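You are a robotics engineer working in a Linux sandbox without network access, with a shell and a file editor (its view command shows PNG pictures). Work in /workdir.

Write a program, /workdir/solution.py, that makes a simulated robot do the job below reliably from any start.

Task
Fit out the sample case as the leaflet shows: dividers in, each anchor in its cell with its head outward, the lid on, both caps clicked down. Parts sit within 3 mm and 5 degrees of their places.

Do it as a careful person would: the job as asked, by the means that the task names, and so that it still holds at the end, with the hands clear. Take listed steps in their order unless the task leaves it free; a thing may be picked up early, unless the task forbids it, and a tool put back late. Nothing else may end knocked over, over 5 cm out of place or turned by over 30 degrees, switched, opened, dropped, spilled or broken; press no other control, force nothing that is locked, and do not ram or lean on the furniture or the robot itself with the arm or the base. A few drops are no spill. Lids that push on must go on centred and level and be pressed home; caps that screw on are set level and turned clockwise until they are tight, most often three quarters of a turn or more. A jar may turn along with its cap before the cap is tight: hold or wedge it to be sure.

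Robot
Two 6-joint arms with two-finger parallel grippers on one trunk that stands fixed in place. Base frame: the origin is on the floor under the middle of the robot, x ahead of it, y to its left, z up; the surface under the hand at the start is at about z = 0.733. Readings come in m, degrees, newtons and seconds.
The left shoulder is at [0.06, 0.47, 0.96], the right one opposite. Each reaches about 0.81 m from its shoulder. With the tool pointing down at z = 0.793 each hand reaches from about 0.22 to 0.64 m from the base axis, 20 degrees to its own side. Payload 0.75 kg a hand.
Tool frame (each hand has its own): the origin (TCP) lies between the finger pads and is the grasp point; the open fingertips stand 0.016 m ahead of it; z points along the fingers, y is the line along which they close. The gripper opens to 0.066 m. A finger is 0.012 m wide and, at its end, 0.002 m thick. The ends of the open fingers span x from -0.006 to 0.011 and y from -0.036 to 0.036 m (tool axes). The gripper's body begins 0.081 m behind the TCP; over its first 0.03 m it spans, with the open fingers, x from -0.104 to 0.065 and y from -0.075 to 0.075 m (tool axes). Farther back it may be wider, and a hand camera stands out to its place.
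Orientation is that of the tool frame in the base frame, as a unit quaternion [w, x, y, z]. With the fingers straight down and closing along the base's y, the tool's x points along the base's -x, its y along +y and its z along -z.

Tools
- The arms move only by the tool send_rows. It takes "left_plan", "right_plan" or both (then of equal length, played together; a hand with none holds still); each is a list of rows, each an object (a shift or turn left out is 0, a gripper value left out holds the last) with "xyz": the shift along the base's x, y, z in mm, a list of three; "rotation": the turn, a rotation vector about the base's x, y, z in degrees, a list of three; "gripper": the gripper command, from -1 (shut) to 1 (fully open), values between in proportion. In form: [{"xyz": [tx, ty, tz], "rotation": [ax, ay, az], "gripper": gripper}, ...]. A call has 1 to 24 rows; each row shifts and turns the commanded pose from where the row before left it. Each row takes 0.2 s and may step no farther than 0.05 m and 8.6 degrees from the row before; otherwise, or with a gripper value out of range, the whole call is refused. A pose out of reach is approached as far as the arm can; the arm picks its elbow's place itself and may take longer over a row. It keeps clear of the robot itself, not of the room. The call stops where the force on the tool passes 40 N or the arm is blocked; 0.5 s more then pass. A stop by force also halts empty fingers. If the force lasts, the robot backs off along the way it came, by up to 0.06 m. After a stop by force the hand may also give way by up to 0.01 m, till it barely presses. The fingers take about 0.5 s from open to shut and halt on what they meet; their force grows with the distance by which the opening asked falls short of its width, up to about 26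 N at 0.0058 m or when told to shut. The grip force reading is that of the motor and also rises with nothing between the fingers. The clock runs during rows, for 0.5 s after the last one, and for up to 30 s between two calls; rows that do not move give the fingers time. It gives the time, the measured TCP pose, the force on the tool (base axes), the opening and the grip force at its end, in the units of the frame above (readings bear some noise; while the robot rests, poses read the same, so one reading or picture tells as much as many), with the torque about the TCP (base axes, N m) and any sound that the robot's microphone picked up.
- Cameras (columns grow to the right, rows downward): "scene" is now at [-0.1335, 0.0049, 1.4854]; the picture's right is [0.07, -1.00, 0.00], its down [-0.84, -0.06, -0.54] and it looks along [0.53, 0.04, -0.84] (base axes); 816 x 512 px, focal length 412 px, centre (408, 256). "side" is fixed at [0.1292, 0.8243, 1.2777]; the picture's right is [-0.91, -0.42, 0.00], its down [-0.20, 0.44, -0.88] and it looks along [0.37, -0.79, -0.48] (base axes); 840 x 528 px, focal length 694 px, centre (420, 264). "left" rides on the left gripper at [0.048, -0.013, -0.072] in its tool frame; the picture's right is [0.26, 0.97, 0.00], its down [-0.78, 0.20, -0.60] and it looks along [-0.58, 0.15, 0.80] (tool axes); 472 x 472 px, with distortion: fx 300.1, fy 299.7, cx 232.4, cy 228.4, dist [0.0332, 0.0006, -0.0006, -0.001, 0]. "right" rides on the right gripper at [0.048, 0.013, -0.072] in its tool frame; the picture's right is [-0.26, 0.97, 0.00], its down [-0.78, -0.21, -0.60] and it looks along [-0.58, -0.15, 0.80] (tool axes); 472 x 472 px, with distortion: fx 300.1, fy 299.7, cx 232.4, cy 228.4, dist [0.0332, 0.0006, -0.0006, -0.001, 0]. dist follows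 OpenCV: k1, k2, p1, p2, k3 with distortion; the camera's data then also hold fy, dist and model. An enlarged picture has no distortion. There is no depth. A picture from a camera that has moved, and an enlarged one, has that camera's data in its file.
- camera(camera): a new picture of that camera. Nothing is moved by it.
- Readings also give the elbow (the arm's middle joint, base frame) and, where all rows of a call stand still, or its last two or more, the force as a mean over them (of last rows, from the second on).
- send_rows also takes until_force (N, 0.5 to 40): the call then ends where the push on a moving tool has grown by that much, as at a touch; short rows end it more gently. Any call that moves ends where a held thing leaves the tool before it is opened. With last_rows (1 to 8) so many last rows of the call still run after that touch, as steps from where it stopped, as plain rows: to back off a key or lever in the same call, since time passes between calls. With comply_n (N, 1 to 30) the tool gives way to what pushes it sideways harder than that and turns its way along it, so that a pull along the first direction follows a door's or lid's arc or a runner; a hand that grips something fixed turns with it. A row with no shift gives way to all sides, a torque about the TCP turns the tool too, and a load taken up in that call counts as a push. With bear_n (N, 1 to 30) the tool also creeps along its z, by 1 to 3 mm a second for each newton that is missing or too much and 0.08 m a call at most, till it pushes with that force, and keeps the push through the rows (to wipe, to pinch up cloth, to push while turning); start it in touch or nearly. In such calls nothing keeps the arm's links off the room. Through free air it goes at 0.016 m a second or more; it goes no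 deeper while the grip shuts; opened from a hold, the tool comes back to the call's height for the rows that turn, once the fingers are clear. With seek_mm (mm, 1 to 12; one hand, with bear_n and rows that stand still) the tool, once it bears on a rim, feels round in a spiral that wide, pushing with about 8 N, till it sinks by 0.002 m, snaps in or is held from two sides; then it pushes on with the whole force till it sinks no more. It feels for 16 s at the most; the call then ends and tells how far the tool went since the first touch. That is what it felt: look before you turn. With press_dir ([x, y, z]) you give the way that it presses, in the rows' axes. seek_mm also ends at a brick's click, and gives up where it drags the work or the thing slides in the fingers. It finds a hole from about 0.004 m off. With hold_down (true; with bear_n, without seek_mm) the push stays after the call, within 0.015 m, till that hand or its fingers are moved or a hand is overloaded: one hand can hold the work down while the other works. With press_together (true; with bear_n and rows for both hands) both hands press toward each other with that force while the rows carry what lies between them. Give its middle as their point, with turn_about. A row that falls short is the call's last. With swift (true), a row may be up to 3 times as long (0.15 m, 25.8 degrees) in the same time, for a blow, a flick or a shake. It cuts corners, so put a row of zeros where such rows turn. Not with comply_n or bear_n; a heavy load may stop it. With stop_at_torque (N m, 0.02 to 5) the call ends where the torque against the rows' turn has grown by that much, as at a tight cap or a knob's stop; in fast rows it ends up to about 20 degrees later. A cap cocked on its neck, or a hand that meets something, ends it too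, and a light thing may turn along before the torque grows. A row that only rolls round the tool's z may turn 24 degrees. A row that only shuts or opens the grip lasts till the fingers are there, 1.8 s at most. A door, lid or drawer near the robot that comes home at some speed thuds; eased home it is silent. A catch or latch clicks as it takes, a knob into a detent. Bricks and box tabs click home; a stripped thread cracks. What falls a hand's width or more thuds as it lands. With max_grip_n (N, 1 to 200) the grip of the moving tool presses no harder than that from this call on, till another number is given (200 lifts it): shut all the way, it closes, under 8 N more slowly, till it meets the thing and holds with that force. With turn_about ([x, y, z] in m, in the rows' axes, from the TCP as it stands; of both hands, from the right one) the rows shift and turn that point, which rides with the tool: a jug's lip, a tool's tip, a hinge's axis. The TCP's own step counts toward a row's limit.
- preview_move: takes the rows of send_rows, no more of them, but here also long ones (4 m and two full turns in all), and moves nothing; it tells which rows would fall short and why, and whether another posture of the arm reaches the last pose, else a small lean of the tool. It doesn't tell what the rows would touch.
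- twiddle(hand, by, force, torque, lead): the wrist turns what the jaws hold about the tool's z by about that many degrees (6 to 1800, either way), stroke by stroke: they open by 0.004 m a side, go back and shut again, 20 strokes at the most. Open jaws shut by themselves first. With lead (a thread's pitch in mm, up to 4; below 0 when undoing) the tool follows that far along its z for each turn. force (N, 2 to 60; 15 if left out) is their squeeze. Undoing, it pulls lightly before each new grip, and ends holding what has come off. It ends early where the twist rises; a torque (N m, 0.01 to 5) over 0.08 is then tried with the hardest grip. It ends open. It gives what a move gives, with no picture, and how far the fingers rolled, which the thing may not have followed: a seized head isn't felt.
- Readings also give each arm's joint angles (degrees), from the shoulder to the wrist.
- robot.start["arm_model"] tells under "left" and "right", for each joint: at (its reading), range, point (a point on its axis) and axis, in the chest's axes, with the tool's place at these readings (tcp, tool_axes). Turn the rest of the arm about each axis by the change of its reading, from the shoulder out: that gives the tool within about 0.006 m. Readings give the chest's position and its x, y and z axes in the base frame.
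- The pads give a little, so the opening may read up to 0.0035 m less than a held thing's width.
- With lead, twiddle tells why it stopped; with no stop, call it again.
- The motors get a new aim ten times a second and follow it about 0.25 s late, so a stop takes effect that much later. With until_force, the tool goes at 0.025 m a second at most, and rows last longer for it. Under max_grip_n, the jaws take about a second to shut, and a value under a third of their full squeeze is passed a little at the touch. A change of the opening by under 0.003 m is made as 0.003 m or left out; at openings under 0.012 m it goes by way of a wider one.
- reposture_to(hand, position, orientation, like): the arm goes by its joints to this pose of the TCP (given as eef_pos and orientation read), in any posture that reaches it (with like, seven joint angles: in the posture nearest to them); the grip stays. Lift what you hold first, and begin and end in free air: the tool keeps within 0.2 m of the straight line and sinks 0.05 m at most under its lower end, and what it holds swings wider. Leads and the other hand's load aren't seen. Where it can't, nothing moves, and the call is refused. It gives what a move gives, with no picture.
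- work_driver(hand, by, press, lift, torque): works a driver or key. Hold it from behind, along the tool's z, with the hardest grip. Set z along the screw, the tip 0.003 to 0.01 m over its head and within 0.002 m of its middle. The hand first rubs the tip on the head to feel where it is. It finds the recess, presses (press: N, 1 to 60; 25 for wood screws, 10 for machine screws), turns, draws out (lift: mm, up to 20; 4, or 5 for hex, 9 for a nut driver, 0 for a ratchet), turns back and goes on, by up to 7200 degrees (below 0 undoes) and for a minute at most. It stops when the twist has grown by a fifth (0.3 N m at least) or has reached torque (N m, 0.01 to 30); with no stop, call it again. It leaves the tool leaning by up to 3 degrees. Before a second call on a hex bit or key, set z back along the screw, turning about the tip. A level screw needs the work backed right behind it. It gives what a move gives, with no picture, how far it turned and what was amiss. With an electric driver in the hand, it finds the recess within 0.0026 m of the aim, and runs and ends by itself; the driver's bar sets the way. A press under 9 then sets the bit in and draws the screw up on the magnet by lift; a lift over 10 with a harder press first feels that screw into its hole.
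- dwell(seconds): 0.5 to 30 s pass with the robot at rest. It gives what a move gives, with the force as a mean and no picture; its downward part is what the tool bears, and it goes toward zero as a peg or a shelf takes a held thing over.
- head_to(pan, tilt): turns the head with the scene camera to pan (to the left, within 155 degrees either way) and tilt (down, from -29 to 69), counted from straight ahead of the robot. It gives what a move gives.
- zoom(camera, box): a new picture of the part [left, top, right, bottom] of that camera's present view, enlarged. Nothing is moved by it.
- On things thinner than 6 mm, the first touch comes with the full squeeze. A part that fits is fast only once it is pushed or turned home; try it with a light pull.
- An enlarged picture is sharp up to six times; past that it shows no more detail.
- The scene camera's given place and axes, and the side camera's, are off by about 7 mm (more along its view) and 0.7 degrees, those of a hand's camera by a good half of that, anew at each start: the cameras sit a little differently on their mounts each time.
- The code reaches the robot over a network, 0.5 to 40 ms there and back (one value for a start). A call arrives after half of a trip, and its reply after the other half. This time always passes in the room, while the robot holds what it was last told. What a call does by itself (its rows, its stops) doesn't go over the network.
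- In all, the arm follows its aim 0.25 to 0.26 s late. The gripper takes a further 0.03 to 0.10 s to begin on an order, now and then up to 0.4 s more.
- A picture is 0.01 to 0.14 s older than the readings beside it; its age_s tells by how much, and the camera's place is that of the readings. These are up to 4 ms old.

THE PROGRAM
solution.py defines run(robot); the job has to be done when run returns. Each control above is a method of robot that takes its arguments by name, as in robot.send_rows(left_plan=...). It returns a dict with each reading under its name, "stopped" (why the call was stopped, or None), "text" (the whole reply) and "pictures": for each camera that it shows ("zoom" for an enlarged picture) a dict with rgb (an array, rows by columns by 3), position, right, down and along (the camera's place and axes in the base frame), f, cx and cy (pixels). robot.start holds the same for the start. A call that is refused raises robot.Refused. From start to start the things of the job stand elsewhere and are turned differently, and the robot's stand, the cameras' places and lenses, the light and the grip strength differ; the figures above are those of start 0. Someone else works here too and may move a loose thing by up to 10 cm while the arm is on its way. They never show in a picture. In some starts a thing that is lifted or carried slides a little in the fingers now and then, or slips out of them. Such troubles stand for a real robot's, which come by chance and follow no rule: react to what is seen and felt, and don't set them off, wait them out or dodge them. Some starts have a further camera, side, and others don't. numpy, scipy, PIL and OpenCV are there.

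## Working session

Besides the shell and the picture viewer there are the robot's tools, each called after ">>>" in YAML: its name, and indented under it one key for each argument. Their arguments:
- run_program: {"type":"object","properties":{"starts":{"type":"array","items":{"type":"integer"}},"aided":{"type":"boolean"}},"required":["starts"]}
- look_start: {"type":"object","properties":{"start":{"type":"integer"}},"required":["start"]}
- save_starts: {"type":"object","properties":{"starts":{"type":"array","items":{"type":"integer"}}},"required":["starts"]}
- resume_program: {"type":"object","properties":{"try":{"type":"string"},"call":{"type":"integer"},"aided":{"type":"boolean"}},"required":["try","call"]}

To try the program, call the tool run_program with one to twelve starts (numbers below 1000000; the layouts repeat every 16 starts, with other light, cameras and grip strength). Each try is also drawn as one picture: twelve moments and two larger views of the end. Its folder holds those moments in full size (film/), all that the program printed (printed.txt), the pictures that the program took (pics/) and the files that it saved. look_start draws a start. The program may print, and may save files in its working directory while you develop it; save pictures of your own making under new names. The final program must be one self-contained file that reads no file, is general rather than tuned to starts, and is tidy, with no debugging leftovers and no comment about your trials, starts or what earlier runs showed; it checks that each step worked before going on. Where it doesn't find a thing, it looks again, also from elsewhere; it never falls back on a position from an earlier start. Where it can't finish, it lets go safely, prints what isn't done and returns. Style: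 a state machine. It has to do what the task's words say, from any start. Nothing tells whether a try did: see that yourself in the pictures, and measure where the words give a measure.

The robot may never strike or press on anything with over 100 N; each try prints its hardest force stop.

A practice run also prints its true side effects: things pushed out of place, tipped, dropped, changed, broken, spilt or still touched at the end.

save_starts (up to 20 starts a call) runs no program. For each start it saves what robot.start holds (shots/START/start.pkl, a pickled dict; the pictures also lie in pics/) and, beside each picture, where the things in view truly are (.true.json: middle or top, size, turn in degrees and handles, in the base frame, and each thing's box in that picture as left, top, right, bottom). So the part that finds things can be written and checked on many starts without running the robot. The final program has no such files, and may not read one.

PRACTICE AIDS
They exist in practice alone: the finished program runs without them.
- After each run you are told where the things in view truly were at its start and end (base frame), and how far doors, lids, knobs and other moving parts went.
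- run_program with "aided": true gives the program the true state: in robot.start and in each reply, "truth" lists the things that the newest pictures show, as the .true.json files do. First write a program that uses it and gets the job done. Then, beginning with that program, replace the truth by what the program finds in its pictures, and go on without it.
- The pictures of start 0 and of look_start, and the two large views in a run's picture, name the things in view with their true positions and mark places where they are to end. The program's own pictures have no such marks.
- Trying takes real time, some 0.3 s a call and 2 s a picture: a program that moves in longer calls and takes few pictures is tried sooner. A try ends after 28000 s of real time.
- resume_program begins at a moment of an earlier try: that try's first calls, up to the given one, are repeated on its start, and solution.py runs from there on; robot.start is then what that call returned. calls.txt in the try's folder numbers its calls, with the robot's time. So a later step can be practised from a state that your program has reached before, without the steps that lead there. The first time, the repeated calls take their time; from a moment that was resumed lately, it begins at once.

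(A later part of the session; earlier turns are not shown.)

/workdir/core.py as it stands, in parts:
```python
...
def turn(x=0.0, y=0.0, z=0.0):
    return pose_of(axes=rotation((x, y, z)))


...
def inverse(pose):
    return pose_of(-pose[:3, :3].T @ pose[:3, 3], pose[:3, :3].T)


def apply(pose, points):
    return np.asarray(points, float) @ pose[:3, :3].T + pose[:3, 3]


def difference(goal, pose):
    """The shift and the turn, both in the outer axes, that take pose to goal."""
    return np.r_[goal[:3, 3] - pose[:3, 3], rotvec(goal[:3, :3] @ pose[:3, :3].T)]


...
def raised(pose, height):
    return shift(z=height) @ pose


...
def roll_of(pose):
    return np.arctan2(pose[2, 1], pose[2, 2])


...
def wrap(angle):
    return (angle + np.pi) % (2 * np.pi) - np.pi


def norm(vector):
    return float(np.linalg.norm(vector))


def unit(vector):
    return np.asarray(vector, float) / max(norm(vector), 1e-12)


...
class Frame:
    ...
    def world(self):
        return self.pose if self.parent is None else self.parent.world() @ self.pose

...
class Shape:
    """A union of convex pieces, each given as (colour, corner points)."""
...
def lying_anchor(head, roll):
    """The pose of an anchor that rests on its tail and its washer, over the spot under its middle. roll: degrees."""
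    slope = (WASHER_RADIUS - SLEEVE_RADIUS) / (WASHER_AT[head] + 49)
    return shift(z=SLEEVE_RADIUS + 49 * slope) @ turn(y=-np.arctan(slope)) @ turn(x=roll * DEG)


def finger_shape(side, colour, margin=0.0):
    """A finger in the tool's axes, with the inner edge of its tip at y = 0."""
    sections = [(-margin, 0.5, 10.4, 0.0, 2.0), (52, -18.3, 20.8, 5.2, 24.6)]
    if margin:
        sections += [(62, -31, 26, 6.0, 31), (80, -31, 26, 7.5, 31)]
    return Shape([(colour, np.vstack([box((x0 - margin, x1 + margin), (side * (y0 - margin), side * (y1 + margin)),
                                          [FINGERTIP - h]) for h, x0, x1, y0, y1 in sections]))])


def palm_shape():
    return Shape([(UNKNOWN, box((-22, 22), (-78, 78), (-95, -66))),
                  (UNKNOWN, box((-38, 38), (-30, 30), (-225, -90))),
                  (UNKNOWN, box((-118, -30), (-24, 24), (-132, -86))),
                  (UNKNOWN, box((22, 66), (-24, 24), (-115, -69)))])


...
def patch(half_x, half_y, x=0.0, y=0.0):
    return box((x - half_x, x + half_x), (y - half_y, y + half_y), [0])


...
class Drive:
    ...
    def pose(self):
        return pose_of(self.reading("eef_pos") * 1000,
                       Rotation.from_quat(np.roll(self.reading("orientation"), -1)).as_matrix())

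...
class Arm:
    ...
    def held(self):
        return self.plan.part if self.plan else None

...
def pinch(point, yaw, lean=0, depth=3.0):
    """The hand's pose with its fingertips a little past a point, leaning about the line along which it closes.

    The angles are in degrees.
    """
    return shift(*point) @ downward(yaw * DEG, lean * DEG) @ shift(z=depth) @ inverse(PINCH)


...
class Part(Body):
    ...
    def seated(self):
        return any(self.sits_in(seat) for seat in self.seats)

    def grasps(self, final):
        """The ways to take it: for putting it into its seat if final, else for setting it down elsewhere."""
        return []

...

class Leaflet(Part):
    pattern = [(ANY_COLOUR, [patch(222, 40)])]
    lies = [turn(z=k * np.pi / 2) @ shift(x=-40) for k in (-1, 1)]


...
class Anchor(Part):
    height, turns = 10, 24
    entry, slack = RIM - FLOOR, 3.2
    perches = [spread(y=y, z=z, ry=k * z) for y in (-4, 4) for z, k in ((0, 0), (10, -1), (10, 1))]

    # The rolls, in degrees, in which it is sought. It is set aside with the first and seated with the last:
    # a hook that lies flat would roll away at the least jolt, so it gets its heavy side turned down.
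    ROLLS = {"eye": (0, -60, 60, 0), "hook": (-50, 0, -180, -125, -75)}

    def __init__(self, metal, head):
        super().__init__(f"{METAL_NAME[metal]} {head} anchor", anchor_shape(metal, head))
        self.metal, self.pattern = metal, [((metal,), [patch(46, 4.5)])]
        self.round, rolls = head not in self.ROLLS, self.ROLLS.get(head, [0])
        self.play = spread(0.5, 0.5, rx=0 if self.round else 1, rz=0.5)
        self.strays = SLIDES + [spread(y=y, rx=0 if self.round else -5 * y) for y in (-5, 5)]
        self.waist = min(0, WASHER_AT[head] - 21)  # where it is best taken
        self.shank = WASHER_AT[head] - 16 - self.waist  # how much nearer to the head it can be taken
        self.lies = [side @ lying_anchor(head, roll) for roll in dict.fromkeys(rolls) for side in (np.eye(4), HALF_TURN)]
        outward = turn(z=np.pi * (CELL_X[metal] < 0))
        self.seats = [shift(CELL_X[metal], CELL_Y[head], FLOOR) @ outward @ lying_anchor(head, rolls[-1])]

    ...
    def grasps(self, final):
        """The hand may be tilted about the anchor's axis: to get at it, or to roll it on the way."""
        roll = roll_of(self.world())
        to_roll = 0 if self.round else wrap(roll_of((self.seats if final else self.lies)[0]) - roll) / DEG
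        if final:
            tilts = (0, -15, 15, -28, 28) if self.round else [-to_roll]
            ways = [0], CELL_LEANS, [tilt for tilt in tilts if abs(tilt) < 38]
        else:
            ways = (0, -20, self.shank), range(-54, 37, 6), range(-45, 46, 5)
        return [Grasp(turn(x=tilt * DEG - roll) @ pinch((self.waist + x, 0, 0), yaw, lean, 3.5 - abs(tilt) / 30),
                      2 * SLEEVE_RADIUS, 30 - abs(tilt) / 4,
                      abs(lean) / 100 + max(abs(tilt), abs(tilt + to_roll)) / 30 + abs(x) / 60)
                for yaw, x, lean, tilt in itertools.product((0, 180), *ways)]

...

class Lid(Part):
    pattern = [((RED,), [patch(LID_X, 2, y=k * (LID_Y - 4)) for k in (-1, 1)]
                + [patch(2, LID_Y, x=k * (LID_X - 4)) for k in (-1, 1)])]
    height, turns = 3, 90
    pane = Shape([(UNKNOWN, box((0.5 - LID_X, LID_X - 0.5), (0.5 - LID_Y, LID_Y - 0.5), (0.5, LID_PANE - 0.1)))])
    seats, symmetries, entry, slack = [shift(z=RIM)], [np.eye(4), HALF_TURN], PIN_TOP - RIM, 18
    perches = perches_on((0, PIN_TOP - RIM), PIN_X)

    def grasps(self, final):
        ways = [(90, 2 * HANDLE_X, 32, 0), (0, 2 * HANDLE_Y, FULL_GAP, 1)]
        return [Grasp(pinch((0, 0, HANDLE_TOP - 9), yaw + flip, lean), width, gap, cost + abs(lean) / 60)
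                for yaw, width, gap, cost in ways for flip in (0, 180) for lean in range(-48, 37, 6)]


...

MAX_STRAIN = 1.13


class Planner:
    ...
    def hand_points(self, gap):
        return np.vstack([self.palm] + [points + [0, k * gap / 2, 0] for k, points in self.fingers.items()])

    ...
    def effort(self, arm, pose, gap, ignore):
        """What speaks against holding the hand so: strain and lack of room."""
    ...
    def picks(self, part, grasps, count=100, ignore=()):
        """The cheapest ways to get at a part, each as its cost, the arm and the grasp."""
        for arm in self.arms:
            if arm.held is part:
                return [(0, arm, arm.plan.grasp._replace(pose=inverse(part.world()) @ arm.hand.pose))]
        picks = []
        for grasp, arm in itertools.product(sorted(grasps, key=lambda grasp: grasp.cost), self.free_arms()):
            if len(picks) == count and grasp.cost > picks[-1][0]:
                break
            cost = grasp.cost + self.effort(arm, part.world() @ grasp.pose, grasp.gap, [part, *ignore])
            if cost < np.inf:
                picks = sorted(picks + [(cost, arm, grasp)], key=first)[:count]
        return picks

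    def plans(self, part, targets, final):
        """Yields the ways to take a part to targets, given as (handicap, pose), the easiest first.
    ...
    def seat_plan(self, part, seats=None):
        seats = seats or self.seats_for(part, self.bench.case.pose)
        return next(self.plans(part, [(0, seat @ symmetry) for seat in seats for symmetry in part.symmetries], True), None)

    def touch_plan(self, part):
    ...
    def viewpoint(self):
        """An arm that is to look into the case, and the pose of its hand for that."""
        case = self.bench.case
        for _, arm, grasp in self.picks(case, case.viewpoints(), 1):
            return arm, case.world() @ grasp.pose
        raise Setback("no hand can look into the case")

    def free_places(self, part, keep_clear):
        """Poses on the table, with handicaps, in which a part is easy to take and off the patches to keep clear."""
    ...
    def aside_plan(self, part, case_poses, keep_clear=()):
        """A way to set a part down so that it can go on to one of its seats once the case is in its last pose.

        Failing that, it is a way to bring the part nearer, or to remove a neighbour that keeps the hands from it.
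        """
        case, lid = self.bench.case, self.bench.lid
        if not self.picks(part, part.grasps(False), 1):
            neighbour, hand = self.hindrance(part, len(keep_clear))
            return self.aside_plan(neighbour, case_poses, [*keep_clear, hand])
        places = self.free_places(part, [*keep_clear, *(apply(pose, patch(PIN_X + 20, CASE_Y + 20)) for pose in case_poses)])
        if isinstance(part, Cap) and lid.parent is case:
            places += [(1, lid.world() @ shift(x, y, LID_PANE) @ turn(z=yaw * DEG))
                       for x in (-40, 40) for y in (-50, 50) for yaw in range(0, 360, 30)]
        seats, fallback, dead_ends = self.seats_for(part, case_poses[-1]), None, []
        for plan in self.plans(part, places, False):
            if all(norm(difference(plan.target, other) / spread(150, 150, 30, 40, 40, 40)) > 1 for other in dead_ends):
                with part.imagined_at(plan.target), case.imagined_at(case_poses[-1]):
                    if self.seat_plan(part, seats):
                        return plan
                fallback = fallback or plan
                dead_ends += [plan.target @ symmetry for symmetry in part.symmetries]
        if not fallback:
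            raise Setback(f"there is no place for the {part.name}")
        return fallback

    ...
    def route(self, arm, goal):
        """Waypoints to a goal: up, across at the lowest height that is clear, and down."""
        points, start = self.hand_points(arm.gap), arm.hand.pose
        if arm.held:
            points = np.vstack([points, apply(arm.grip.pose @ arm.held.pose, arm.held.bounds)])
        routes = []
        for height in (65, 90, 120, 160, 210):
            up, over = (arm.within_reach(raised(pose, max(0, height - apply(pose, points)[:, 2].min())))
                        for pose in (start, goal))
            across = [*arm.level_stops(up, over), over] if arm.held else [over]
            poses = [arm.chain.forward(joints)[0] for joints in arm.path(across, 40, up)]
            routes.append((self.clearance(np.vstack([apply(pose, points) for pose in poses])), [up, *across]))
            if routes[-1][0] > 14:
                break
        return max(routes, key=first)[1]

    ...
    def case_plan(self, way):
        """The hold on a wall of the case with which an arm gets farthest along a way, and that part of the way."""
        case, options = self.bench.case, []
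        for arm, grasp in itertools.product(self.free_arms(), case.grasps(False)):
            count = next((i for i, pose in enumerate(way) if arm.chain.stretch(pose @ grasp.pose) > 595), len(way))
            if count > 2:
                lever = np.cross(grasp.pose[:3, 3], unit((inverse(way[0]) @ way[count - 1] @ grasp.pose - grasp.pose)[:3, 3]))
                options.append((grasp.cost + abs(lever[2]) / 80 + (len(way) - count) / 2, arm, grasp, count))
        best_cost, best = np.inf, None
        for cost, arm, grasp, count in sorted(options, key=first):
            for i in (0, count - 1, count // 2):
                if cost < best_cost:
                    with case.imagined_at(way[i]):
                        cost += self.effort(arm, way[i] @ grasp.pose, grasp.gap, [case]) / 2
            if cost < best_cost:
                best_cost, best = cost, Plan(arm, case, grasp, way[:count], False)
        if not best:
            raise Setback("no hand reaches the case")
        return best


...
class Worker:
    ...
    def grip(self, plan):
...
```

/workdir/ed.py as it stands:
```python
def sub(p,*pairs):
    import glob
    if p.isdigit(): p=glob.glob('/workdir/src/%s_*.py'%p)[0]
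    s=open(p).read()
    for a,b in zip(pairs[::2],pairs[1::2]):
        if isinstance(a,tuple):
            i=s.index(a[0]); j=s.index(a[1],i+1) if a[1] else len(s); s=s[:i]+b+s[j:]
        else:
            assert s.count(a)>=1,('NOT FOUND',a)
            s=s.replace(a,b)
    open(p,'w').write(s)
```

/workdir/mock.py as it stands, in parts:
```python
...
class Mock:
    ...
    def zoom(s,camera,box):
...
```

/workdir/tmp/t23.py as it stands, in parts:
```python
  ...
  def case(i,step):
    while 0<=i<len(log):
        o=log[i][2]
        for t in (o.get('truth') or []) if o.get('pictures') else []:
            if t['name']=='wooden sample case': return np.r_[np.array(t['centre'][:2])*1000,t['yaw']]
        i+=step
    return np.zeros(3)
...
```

>>> resume_program:
  try: "025_start123"
  call: 1368
  aided: true

```text
start 123: the program ran to its end; ended at 2156 s after 92 calls; force stops 0; side effects: none; picture: runs/033_start123/film.png
truly, at the start (base frame, m): wooden sample case middle [0.547, -0.031, 0.764], turned -91.0 degrees; red cross divider middle [0.345, -0.312, 0.763], turned -93.0 degrees; white long divider middle [0.371, -0.313, 0.763], turned -93.0 degrees; white long divider middle [0.397, -0.314, 0.763], turned -93.0 degrees; white long divider middle [0.423, -0.315, 0.763], turned -93.0 degrees; white long divider middle [0.449, -0.317, 0.763], turned -93.0 degrees; gold countersunk anchor middle [0.617, 0.301, 0.749], turned 89.0 degrees; gold stud anchor middle [0.479, 0.179, 0.749], turned 88.0 degrees; gold dome anchor middle [0.716, 0.284, 0.749], turned -96.0 degrees; gold hook anchor middle [0.548, 0.181, 0.75], turned 79.0 degrees; gold eye anchor middle [0.395, 0.332, 0.75], turned 88.0 degrees; silver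 countersunk anchor middle [0.477, 0.316, 0.749], turned -97.0 degrees; silver stud anchor middle [0.66, 0.188, 0.749], turned 97.0 degrees; silver dome anchor middle [0.403, 0.133, 0.749], turned -104.0 degrees; silver hook anchor middle [0.599, 0.173, 0.75], turned -93.0 degrees; silver eye anchor middle [0.553, 0.312, 0.75], turned 103.0 degrees
truly, at the end (base frame, m): wooden sample case middle [0.372, 0.043, 0.764], turned -89.0 degrees; red cross divider middle [0.372, 0.043, 0.76], turned -179.0 degrees; white long divider middle [0.318, 0.042, 0.76], turned -89.0 degrees; white long divider middle [0.354, 0.043, 0.76], turned -89.0 degrees; white long divider middle [0.39, 0.043, 0.76], turned -89.0 degrees; white long divider middle [0.426, 0.044, 0.76], turned -89.0 degrees; gold countersunk anchor middle [0.302, 0.099, 0.755], turned 165.0 degrees; gold stud anchor middle [0.332, 0.098, 0.755], turned 10.0 degrees; gold dome anchor middle [0.374, 0.1, 0.756], turned 6.0 degrees; gold hook anchor middle [0.407, 0.099, 0.756], turned 0.0 degrees; gold eye anchor middle [0.446, 0.099, 0.757], turned 159.0 degrees; silver countersunk anchor middle [0.303, -0.012, 0.755], turned -128.0 degrees; silver stud anchor middle [0.338, -0.013, 0.756], turned -5.0 degrees; silver dome anchor middle [0.376, -0.012, 0.756], turned -154.0 degrees; silver hook anchor middle [0.413, -0.012, 0.756], turned -179.0 degrees; silver eye anchor middle [0.447, -0.013, 0.757], turned -137.0 degrees
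14 [378.5 -80.3 815.9] [3.2, 4.2, 12.5] None None
22 [378.8 -80.4 815.7] [1.7, 4.1, 18.2] None None
29 [378.8 -80.4 815.5] [5.6, 6.8, 27.6] snap None
up [376.8 -81.7 816.4] [1.3, 2.2, -1.2] pop None
rise [374.2 -84.6 819.6] [-0.6, -1.1, -5.6] None None
14 [377.4 -81.  816. ] [0.0, 0.5, 11.1] None None
22 [377.7 -81.  815.8] [6.8, 8.8, 18.2] None None
29 [377.7 -81.2 815.5] [6.1, 7.5, 26.8] snap None
up [375.6 -82.8 816.3] [-0.3, -1.0, -1.8] pop None
rise [373.2 -85.5 821.5] [0.2, -0.1, -5.4] None None
14 [378.3 -80.9 815.8] [-0.6, -0.1, 13.8] None None
22 [378.7 -81.  815.7] [6.5, 7.5, 21.0] None None
29 [378.2 -81.  815.5] [3.0, 5.1, 28.6] snap None
up [376.6 -82.2 817.4] [-6.6, -8.0, -0.5] pop None
rise [374.8 -84.4 819.8] [1.6, 2.2, -4.3] None None
```

```bash
cd /workdir && ./py - <<'EOF'
import cv2,glob,numpy as np
I=[cv2.imread(f) for f in sorted(glob.glob('runs/032_start123/pics/*zoom.png'))]
G=[cv2.imread(f) for f in sorted(glob.glob('runs/033_start123/pics/*zoom.png'))]
br=lambda x:np.uint8(np.clip((x/255.)**0.7*300,0,255))
print(len(I),len(G))
cv2.imwrite('tmp/m.png',np.vstack([np.hstack([br(I[0]),br(I[1])]),np.hstack([br(G[4]),br(G[-1])])]))
EOF
```

```text
3 8
```

View /workdir/tmp/m.png

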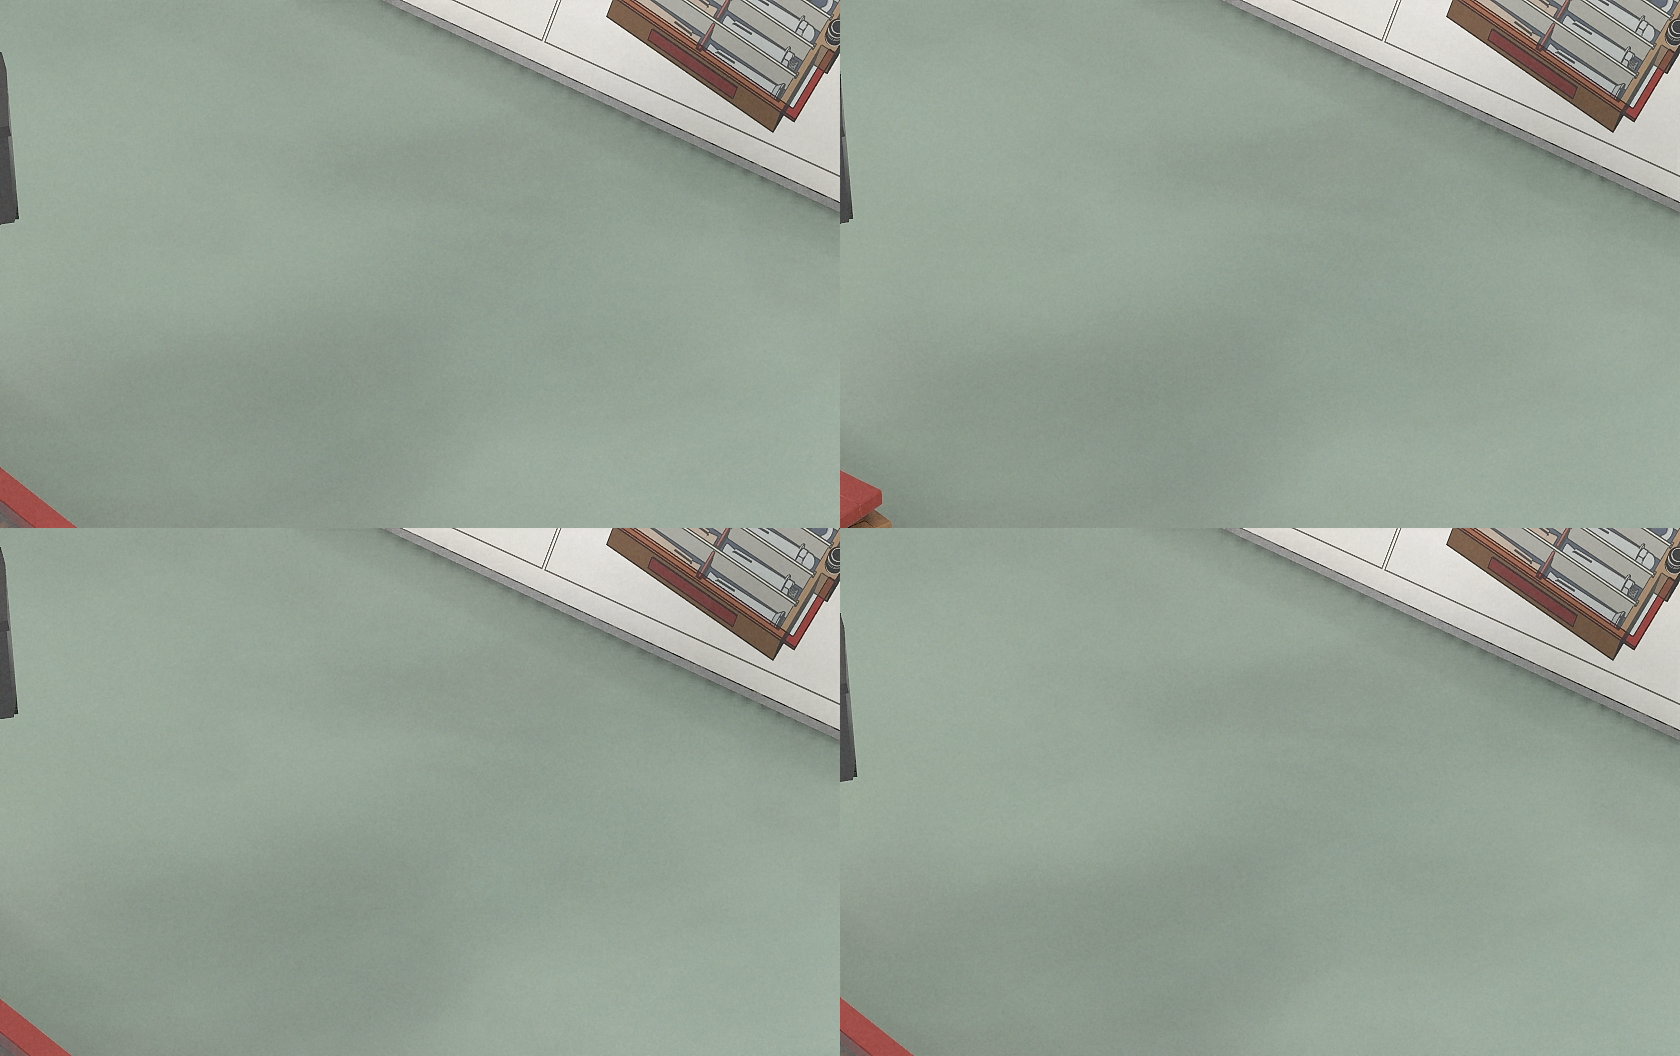

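```bash
cd /workdir && cp -r src tmp/src_025 && cat > tmp/e1.py <<'EOF'
from ed import sub
sub('70',
('    def grasps(self, final):\n        """The ways to take it: for','class Leaflet'),
'''    def stance(self):
        """The frame in which its grasps are given."""
        return self.world()

    def grasps(self, final):
        """The ways to take it: for putting it into its seat if final, else for setting it down elsewhere."""
        return []

    def hand_at(self, grasp):
        return self.stance() @ grasp.pose

    def hand_for(self, target, hand, final):
        """Where a hand that holds the part has to go so that the part comes to a target."""
        return target @ inverse(self.world()) @ hand


''',
'"hook": (-50, 0, -180, -125, -75)','"hook": (-55, 0, -180, -125, -90)',
'''        self.round, rolls = head not in self.ROLLS, self.ROLLS.get(head, [0])
''','''        self.round, self.rolls_freely, rolls = head not in self.ROLLS, head != "hook", self.ROLLS.get(head, [0])
''',
'''        self.lies = [side @ lying_anchor(head, roll) for roll in dict.fromkeys(rolls) for side in (np.eye(4), HALF_TURN)]
''','''        self.lies = [side @ lying_anchor(head, roll)
                     for roll in dict.fromkeys(rolls) for side in (np.eye(4), HALF_TURN)]
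''',
('    def grasps(self, final):\n        """The hand may be tilted about','class Lid'),
'''    def stance(self):
        return self.world() @ turn(x=-roll_of(self.world()))

    def grasps(self, final):
        """The hand may be tilted about the anchor's axis: to get at it, or to roll it on the way."""
        wanted = roll_of((self.seats if final else self.lies)[0])
        to_roll = 0 if self.round else wrap(wanted - roll_of(self.world())) / DEG
        if not final:
            ways = (0, -20, self.shank), range(-54, 37, 6), range(-45, 46, 5)
        elif self.round:
            ways = [0], CELL_LEANS, (0, -15, 15, -28, 28)
        else:
            ways = [0], CELL_LEANS, [np.clip(-to_roll, -37, 37)] * (abs(to_roll) < 41)
        return [Grasp(turn(x=tilt * DEG) @ pinch((self.waist + x, 0, 0), yaw, lean, 3.5 - abs(tilt) / 30),
                      2 * SLEEVE_RADIUS, 30 - abs(tilt) / 4,
                      abs(lean) / 100 + max(abs(tilt), abs(tilt + to_roll)) / 30 + abs(x) / 60)
                for yaw, x, lean, tilt in itertools.product((0, 180), *ways)]

    def touches(self):
        """The ways to put the fingertips on top of it."""
        return [Grasp(pinch((self.waist, 0, SLEEVE_RADIUS + 5 * np.sin(abs(lean) * DEG)), yaw, lean, 0),
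                      0, 3.5, abs(lean) / 40) for yaw in (0, 180) for lean in CELL_LEANS]

    def hand_for(self, target, hand, final):
        """The anchor is rolled on from its target as far as it takes to spare the hand a needless or a great tilt."""
        grasp = inverse(self.world()) @ hand
        tilt = wrap(roll_of(target) - np.arctan2(-grasp[1, 2], -grasp[2, 2]))
        limit = 0 if final or self.round else 30 * DEG
        return target @ turn(x=np.clip(tilt, -limit, limit) - tilt) @ grasp


''',
'[np.clip(-to_roll, -37, 37)] * (abs(to_roll) < 41)','[np.clip(-to_roll, -37, 37)] if abs(to_roll) < 41 else []')
sub('85',
'inverse(part.world()) @ arm.hand.pose))]','inverse(part.stance()) @ arm.hand.pose))]',
'self.effort(arm, part.world() @ grasp.pose, grasp.gap','self.effort(arm, part.hand_at(grasp), grasp.gap',
('            if final:\n                put = raised(','            if cost < np.inf:\n                ready'),
'''            take = part.hand_at(grasp)
            put = part.hand_for(raised(self.bench.case.world() @ target, 24) if final else target, take, final)
            cost += self.effort(arm, put, grasp.width if final else grasp.gap, [part])
            cost += 0.03 * norm(difference(put, take)[3:])
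''',
'return arm, case.world() @ grasp.pose','return arm, case.hand_at(grasp)',
'''        return next(self.plans(part, [(0, seat @ symmetry) for seat in seats for symmetry in part.symmetries], True), None)
''','''        targets = [(0, seat @ symmetry) for seat in seats for symmetry in part.symmetries]
        return next(self.plans(part, targets, True), None)
''',
'''        places = self.free_places(part, [*keep_clear, *(apply(pose, patch(PIN_X + 20, CASE_Y + 20)) for pose in case_poses)])
''','''        swept = [apply(pose, patch(PIN_X + 20, CASE_Y + 20)) for pose in case_poses]
        places = self.free_places(part, [*keep_clear, *swept])
''',
'if isinstance(part, Cap) and lid.parent is case:','if isinstance(part, Cap) and lid.seated() and not part.seated():',
'''                lever = np.cross(grasp.pose[:3, 3], unit((inverse(way[0]) @ way[count - 1] @ grasp.pose - grasp.pose)[:3, 3]))
''','''                pull = unit((inverse(way[0]) @ way[count - 1] @ grasp.pose - grasp.pose)[:3, 3])
                lever = np.cross(grasp.pose[:3, 3], pull)
''',
('        """Waypoints to a goal: up','        routes = []'),
'''        """Waypoints toward a goal: up, and across at the lowest height that is clear even if the load swings."""
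        points, start = self.hand_points(arm.gap), arm.hand.pose
        for swing in (0, -SWING, SWING) if arm.held else ():
            points = np.vstack([points, apply(arm.grip.pose @ turn(y=swing) @ arm.held.pose, arm.held.bounds)])
''',
'MAX_STRAIN = 1.13\n','MAX_STRAIN = 1.13\nSWING = 25 * DEG  # how far a part may turn between the fingers on its way\n')
sub('20',
('def finger_shape(side','def palm_shape'),
'''def finger_shape(side, colour, margin=0.0):
    """A finger in the tool's axes, with the inner edge of its tip at y = 0. Its root is known only roughly."""
    def solid(sections, margin):
        return np.vstack([box((x0 - margin, x1 + margin), (side * (y0 - margin), side * (y1 + margin)), [FINGERTIP - h])
                          for h, x0, x1, y0, y1 in sections])

    sections = [(-margin, 0.5, 10.4, 0.0, 2.0), (52, -18.3, 20.8, 5.2, 24.6), (62, -31, 26, 6.0, 31),
                (80, -31, 26, 7.5, 31)]
    if margin:
        return Shape([(colour, solid(sections, margin))])
    return Shape([(colour, solid(sections[:2], 0)), (UNKNOWN, solid([(49, *sections[1][1:]), sections[1]], 1.5))])


''')
EOF
./py tmp/e1.py; cat src/30_vision.py | sed -n 1,298p; cat tmp/t38.py
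```

```text
# --------------------------------------------------------------------------------------------- vision

# Per colour, counted from the table's green: mean log(red / green), log(blue / green) and log(brightness),
# their standard deviations, and the correlation of the first two.
PALETTE = np.array([
    [0.00, 0.00, -0.10, 0.032, 0.042, 0.35, -0.45],
    [0.46, -0.29, -0.42, 0.065, 0.080, 0.40, -0.3],
    [0.04, 0.29, -0.70, 0.045, 0.060, 0.35, -0.6],
    [1.00, -0.08, -0.55, 0.200, 0.070, 0.40, -0.2],
    [0.15, 0.025, -0.05, 0.040, 0.040, 0.45, -0.4],
    [0.12, 0.10, -1.05, 0.045, 0.055, 0.30, -0.3],
    [0.27, -0.14, 0.00, 0.070, 0.070, 0.40, -0.5],
    [0.085, 0.12, 0.15, 0.045, 0.045, 0.38, 0.1],
    [0.45, -0.93, -0.45, 0.140, 0.250, 0.45, -0.7],
    [0.335, -0.215, -0.75, 0.045, 0.055, 0.35, -0.4],
    [0.11, 0.07, 0.35, 0.045, 0.050, 0.35, -0.3],
])
# In the case's narrow cells there is deep shade, and the metals mirror the wood.
CELL_PALETTE = PALETTE.copy()
CELL_PALETTE[[FELT, WHITE, GOLD, SILVER]] = [
    [0.14, 0.16, -1.80, 0.070, 0.080, 0.45, -0.6],
    [0.19, 0.03, -0.60, 0.050, 0.040, 0.30, -0.4],
    [0.62, -0.55, -0.45, 0.090, 0.120, 0.35, -0.7],
    [0.30, -0.10, -0.20, 0.110, 0.120, 0.35, -0.85],
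]
# The lid's pane lays a grey veil over what is behind it.
PANE_PALETTE = PALETTE.copy()
PANE_PALETTE[[TABLE, WOOD, FELT, RED, WHITE, GOLD, SILVER, BRASS, RACK]] = [
    [0.03, 0.08, -0.25, 0.045, 0.045, 0.25, -0.3],
    [0.20, 0.02, -0.38, 0.050, 0.050, 0.22, -0.5],
    [0.09, 0.10, -0.52, 0.030, 0.045, 0.18, -0.5],
    [0.43, 0.04, -0.20, 0.120, 0.045, 0.25, 0.0],
    [0.08, 0.08, -0.10, 0.030, 0.045, 0.35, -0.5],
    [0.18, -0.05, -0.05, 0.040, 0.055, 0.25, -0.5],
    [0.03, 0.12, 0.20, 0.040, 0.055, 0.30, -0.5],
    [0.27, -0.20, -0.30, 0.060, 0.150, 0.25, -0.5],
    [0.20, 0.00, -0.35, 0.050, 0.055, 0.25, -0.5],
]
EDGE_MARGIN = 3  # pixels from an edge at which the colours of its sides are read
EDGE_DOUBT = 2.2, 1.1  # in pixels and in mm, for a point whose neighbours share its errors
MIRROR_DEPTH = 6  # pixels along its outline in which silver may mirror the table


def tints(rgb):
    """log(red / green), log(blue / green) and log(brightness)."""
    logs = np.log(rgb + 8.0)
    return np.stack([logs[..., 0] - logs[..., 1], logs[..., 2] - logs[..., 1],
                     np.log(rgb.mean(axis=-1) + 8.0)], axis=-1)


def unlikeness(tint, colour):
    """The squared distance of tints from a row of a palette, in standard deviations."""
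    model = colour.astype(np.float32)
    z, rho = (tint - model[..., :3]) / model[..., 3:6], model[..., 6]
    return (z[..., 0] ** 2 - 2 * rho * z[..., 0] * z[..., 1] + z[..., 1] ** 2) / (1 - rho ** 2) + z[..., 2] ** 2


class Camera(Frame):
    """A camera's frame (x right, y down, z ahead) and the tint in which it sees the table."""

    def __init__(self, name, picture, pose, parent=None):
        super().__init__(pose, parent)
        self.name, self.f = name, picture["f"]
        self.centre = np.array([picture["cx"], picture["cy"]])
        self.size = np.array(picture["rgb"].shape[1::-1])
        self.table_tint = None

    def box_around(self, points):
        """The part of the camera's full view that holds the points, or None if they are out of view."""
        local = apply(inverse(self.world()), points)
        pixels = local[:, :2] / np.maximum(local[:, 2:], 10) * self.f + self.centre
        low, high = np.maximum(pixels.min(axis=0), 0), np.minimum(pixels.max(axis=0), self.size)
        if np.any(high <= low):
            return None
        half = self.size * np.max(np.r_[(high - low) / self.size, 1 / 6]) / 2
        middle = np.clip((low + high) / 2, half, self.size - half)
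        return [int(round(v)) for v in np.r_[middle - half, middle + half]]


def given_pose(picture):
    """The camera's pose in the base frame, as the robot tells it."""
    axes = np.column_stack([picture["right"], picture["down"], picture["along"]])
    return pose_of(np.array(picture["position"]) * 1000, Rotation.from_matrix(axes).as_matrix())


class View:
    """A picture without distortion, and the camera that took it."""

    def __init__(self, camera, picture):
        self.camera, self.f = camera, picture["f"]
        self.centre = np.array([picture["cx"], picture["cy"]]) - 0.5
        self.rgb = cv2.GaussianBlur(np.asarray(picture["rgb"], np.float32), (0, 0), 0.7)
        self.size = np.array(self.rgb.shape[1::-1])
        self.table_tint = camera.table_tint = self.find_table_tint(camera.table_tint)

    def find_table_tint(self, guess):
        """The commonest green of the picture, or the green that is nearest to the guess."""
        tint = tints(cv2.resize(self.rgb, None, fx=0.125, fy=0.125, interpolation=cv2.INTER_AREA)).reshape(-1, 3)
        tint = tint[(np.abs(tint[:, 0] + tint[:, 1] + 0.21) < 0.09) & (tint[:, 0] < 0.03) & (tint[:, 2] > np.log(45))]
        if guess is None:
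            guesses = np.vstack([[-0.1, -0.1, np.log(120)], tint[::8]])
            guess = guesses[np.argmax((np.linalg.norm(guesses[:, None, :2] - tint[:, :2], axis=2) < 0.02).sum(axis=1))]
        for radius in (0.05, 0.03):
            near = np.linalg.norm(tint[:, :2] - guess[:2], axis=1) < radius
            if near.sum() > 60:
                guess = np.median(tint[near], axis=0)
        return guess

    def tints(self, rgb):
        return tints(rgb) - self.table_tint.astype(np.float32)

    def pixels(self, local):
        return local[..., :2] / np.maximum(local[..., 2:], 1e-3) * self.f + self.centre

    def project(self, points):
        return self.pixels(apply(inverse(self.camera.world()), points))

    def scale_at(self, body):
        """About how many pixels a mm of a body takes up."""
        return self.f / max(norm(body.world()[:3, 3] - self.camera.world()[:3, 3]), 90)

    def rays(self, pixels):
        return np.column_stack([(pixels - self.centre) / self.f, np.ones(len(pixels))])

    def contains(self, pixels, margin=0):
        return np.all((pixels >= margin) & (pixels <= self.size - 1 - margin), axis=-1)

    def sample(self, pixels):
        pixels = pixels.astype(np.float32)
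        return cv2.remap(self.rgb, pixels[..., 0], pixels[..., 1], cv2.INTER_LINEAR, borderMode=cv2.BORDER_REPLICATE)

    def cast(self, pixels, bodies):
        """The depth and the colour that the models predict at the pixels, and whether that lies behind a pane."""
        rays, eye = self.rays(pixels), self.camera.world()
        depth, colour, pane_depth = np.full(len(rays), np.inf), np.full(len(rays), TABLE), np.inf
        for body in bodies:
            local = inverse(body.world()) @ eye
            its_depth, its_colour = body.shape.hit(local[:3, 3], rays @ local[:3, :3].T)
            nearer = its_depth < depth
            depth[nearer], colour[nearer] = its_depth[nearer], its_colour[nearer]
            if body.pane:
                pane_depth = body.pane.hit(local[:3, 3], rays @ local[:3, :3].T)[0]
        return depth, colour, pane_depth < depth

    def silhouette(self, body, count):
        """Points spread along the silhouettes of a body's pieces (camera frame), and their outward normals."""
        shape, local = body.shape, inverse(self.camera.world()) @ body.world()
        facing = shape.planes @ inverse(local)[:, 3] > 0
        edges = shape.edges[facing[shape.edges[:, 2]] != facing[shape.edges[:, 3]]]
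        a, b = apply(local, shape.points[edges[:, 0]]), apply(local, shape.points[edges[:, 1]])
        across = np.cross(a, b)
        across *= -np.sign(np.sum(across * apply(local, shape.middles[edges[:, 4]]), axis=1))[:, None]
        low, high = (5 - self.centre) / self.f, (self.size - 6 - self.centre) / self.f
        walls = np.array([[1, 0, -low[0]], [0, 1, -low[1]], [-1, 0, high[0]], [0, -1, high[1]]])
        at_a, rate = a @ walls.T, (b - a) @ walls.T + 1e-12
        begin = np.maximum(np.where(rate > 0, -at_a / rate, 0).max(axis=1), 0)
        end = np.minimum(np.where(rate < 0, -at_a / rate, 1).min(axis=1), 1)
        seen = end > begin
        a, b, across = (a + (b - a) * begin[:, None])[seen], (a + (b - a) * end[:, None])[seen], across[seen]
        lengths = np.linalg.norm(self.pixels(b) - self.pixels(a), axis=1)
        spacing, ends = max(3.0, lengths.sum() / count), np.cumsum(lengths)
        marks = np.arange(spacing / 2, lengths.sum() - 1e-6, spacing)
        edge = np.searchsorted(ends, marks)
        share = ((ends[edge] - marks) / lengths[edge])[:, None]
        weight_a, weight_b = share / a[edge, 2:], (1 - share) / b[edge, 2:]
        normals = across[edge, :2] / (np.linalg.norm(across[edge, :2], axis=1, keepdims=True) + 1e-12)
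        return (a[edge] * weight_a + b[edge] * weight_b) / (weight_a + weight_b), normals


class Outline:
    """The places where a view should show a body's edge, and the matching edges that it shows near them."""

    def __init__(self, view, body, bodies, reach):
        self.view, self.body, self.reach = view, body, int(np.ceil(reach))
        local, normals = view.silhouette(body, 1600 if len(body.shape.pieces) > 20 else 450)
        pixels = view.pixels(local)
        probes = [pixels + normals * offset for offset in (-EDGE_MARGIN, 0.4, EDGE_MARGIN + 1)]
        depth, colour, veiled = (v.reshape(3, -1) for v in view.cast(np.vstack(probes), bodies))
        keep = ((depth[1] > local[:, 2] * (1 - 2 / view.f) - 0.5) & (colour[1] == colour[2])
                & (colour[0] != colour[2]) & np.isin(colour[0], body.shape.colours) & np.all(colour != UNKNOWN, axis=0))
        self.points = apply(inverse(body.world()) @ view.camera.world(), local[keep])
        self.pixels, self.normals = pixels[keep], normals[keep]
        self.colours, self.veiled = colour[::2, keep, None], veiled[::2, keep, None, None]
        self.count = int(keep.sum())
        self.offsets, self.quality = self.find_edges() if self.count else (None, None)
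        self.misfit = np.full(self.count, np.inf)

    def find_edges(self):
        """Along each normal, the offsets of the three likeliest edges, and how likely they are."""
        margin, depth = EDGE_MARGIN, MIRROR_DEPTH if SILVER in self.body.shape.colours else 0
        steps = np.arange(-self.reach - margin - depth, self.reach + margin + 1)
        line = self.pixels[:, None] + steps[None, :, None] * self.normals[:, None]
        along = (self.normals[:, ::-1] * [1, -1])[:, None]
        rgb = np.mean([self.view.sample(line + along * k) for k in (-1.5, 0, 1.5)], axis=0)
        tint = self.view.tints(rgb)
        plain, in_cell = (unlikeness(tint, np.where(self.veiled, PANE_PALETTE[self.colours], palette[self.colours]))
                          for palette in (PALETTE, CELL_PALETTE))
        as_inside, as_outside = np.minimum(plain, in_cell + 2)
        inward = 1 / (1 + ((as_inside + 3) / (as_outside + 3)) ** 2)
        within, without = inward / (1 + (as_inside / 30) ** 2), (1 - inward) / (1 + (as_outside / 30) ** 2)
        match = (np.max([within[:, k:k + 2 * self.reach + 1] for k in range(depth + 1)], axis=0)
                 * without[:, depth + 2 * margin:])
        change = rgb[:, depth + 2:] - rgb[:, depth:-2]
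        change = np.linalg.norm(change - 0.7 * change.mean(axis=2, keepdims=True), axis=2)
        before, here, after = (change[:, margin - 1 + k:change.shape[1] - margin + 1 + k] for k in (-1, 0, 1))
        score = match * ((here >= before) & (here > after)) * here / (here + 6)
        best = np.argsort(-score, axis=1)[:, :3]
        fraction = (after - before) / (2 * np.maximum(2 * here - before - after, 1e-6))
        return best - self.reach + np.take_along_axis(fraction, best, 1), np.take_along_axis(score, best, 1)

    def common_shift(self):
        """The offsets along the normals under the one shift in the picture that suits the most edges."""
        width = max(1.5, self.reach / 7)
        steps = np.arange(-7, 8) * self.reach / 7
        shifts = np.array([s for s in itertools.product(steps, steps) if norm(s) <= self.reach + 0.1])
        offsets = shifts @ self.normals.T
        votes = (self.quality / (1 + ((self.offsets - offsets[..., None]) / width) ** 2)).max(axis=2).sum(axis=1)
        return offsets[np.argmax(votes * (1 - 0.15 * np.linalg.norm(shifts, axis=1) / self.reach))]

    def equations(self, frames, width, expected=0.0):
        """The misfits in pixels, their weights, and how they change with small motions of the frames."""
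        view, eye = self.view, self.view.camera.world()
        world = apply(self.body.world(), self.points)
        local = apply(inverse(eye), world)
        misfits = self.offsets - np.sum((view.pixels(local) - self.pixels) * self.normals, axis=1)[:, None]
        weights = self.quality * (self.quality > 0.08) / (1 + ((misfits.T - expected).T / width) ** 2) ** 2
        pick = np.arange(self.count), weights.argmax(axis=1)
        self.misfit = np.where(weights[pick] > 0, misfits[pick], np.inf)
        slope = np.column_stack([self.normals, -np.sum(self.normals * local[:, :2], axis=1) / local[:, 2]])
        slope = (slope * view.f / local[:, 2:]) @ eye[:3, :3].T
        rows = np.zeros((self.count, 6 * len(frames)))
        for i, frame in enumerate(frames):
            sign = (frame in self.body.lineage()) - (frame in view.camera.lineage())
            if sign:
                pose = frame.world()
                rows[:, 6 * i:6 * i + 3] = sign * slope @ pose[:3, :3]
                rows[:, 6 * i + 3:6 * i + 6] = sign * np.cross(world - pose[:3, 3], slope) @ pose[:3, :3]
        return misfits[pick], weights[pick] / (EDGE_DOUBT[0] ** 2 + (EDGE_DOUBT[1] * view.scale_at(self.body)) ** 2), rows


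class Fit:
    """Moves the free frames until the targets' outlines lie on the edges that the views show.

    free gives for each such frame how far it may be off, as standard deviations in its level axes.
    bodies are all that may be in the pictures. reach is how far off an edge is sought, in mm at the target.
    """

    def __init__(self, views, targets, bodies, free, reach):
        self.frames = list(free)
        self.before = [frame.pose for frame in self.frames]
        self.stiffness = block_diag(*[frame.level_axes().T @ np.diag(1 / np.maximum(free[frame], 1e-5) ** 2)
                                      @ frame.level_axes() for frame in self.frames])
        self.information = self.stiffness
        reaches = [reach]
        while reaches[-1] > 1.6:
            reaches.append(reaches[-1] / 3)
        for stage, distance in enumerate(reaches):
            outlines = (Outline(view, body, bodies, np.clip(distance * view.scale_at(body), 4, 70))
                        for view in views for body in targets)
            self.outlines = [outline for outline in outlines if outline.count >= 4]
            if stage == 0 and reach > 2:
                self.step(0.3, [outline.common_shift() for outline in self.outlines])
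            for width in (0.4, 0.25, 0.15, 0.1):
                self.step(width)

    def step(self, width, expected=None):
        local = [difference(inverse(before) @ frame.pose, np.eye(4)) for frame, before in zip(self.frames, self.before)]
        matrix, vector = self.stiffness.copy(), -self.stiffness @ np.concatenate(local)
        for i, outline in enumerate(self.outlines):
            misfits, weights, rows = outline.equations(self.frames, max(1.2, width * outline.reach),
                                                       0.0 if expected is None else expected[i])
            matrix += rows.T @ (rows * weights[:, None])
            vector += rows.T @ (weights * misfits)
        self.information = matrix
        for frame, change in zip(self.frames, np.linalg.solve(matrix, vector).reshape(-1, 6)):
            frame.pose = frame.pose @ moved(np.eye(4), change)

    def misfits(self, body=None, camera=None):
        return np.concatenate([np.zeros(0)] + [o.misfit for o in self.outlines
                                               if body in (None, o.body) and camera in (None, o.view.camera)])

    def matches(self, body=None, camera=None):
        """How many points of the outline lie on an edge."""
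        return int(np.sum(np.abs(self.misfits(body, camera)) < 1.5))

    def share(self, body=None, camera=None):
        """The share of the outline that lies on an edge."""
        return self.matches(body, camera) / max(len(self.misfits(body, camera)), 10)

    def covariance(self, frame):
        at = 6 * self.frames.index(frame)
        return np.linalg.inv(self.information)[at:at + 6, at:at + 6]

    def undo(self):
        for frame, pose in zip(self.frames, self.before):
            frame.pose = pose


import sys,glob; sys.path.insert(0,'.')
from replay import *
from multiprocessing import Pool
def job(d):
    R=Replay(d); out=[]
    L=open(d+'/printed.txt').read().split('\n')
    for a in R.b.arms:
        i=next((int(l.split()[0]) for l in L if f' look {a.side[0]}  ' in l),None)
        if i is None: continue
        R.i=i-3; R.link.readings=R.P[i-2]['last']; a.update(); given=a.camera.pose.copy()
        fits=[]; real=Fit.__init__
        def init(s,*x): real(s,*x); fits.append((s.share(),len(s.misfits()),(difference(a.camera.pose,given)/U).round(1)))
        Fit.__init__=init
        ok=a.find_camera(); Fit.__init__=real
        f=sorted(fits[1::2],key=lambda e:-e[0])
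        out.append(f'{d[5:]} {a.side} {i-2} gap {a.gap:.1f} {ok} n {len(f)} best {f[0][0]:.2f} {f[0][1]} {f[0][2]} pos {a.camera.pose[:3,3].round(1)} tint {a.camera.table_tint}')
    return out
D=[d for p in sys.argv[1:] for d in sorted(glob.glob(f'runs/{p}*'))]
for o in Pool(2).map(job,D): print(*o,sep='\n')
```

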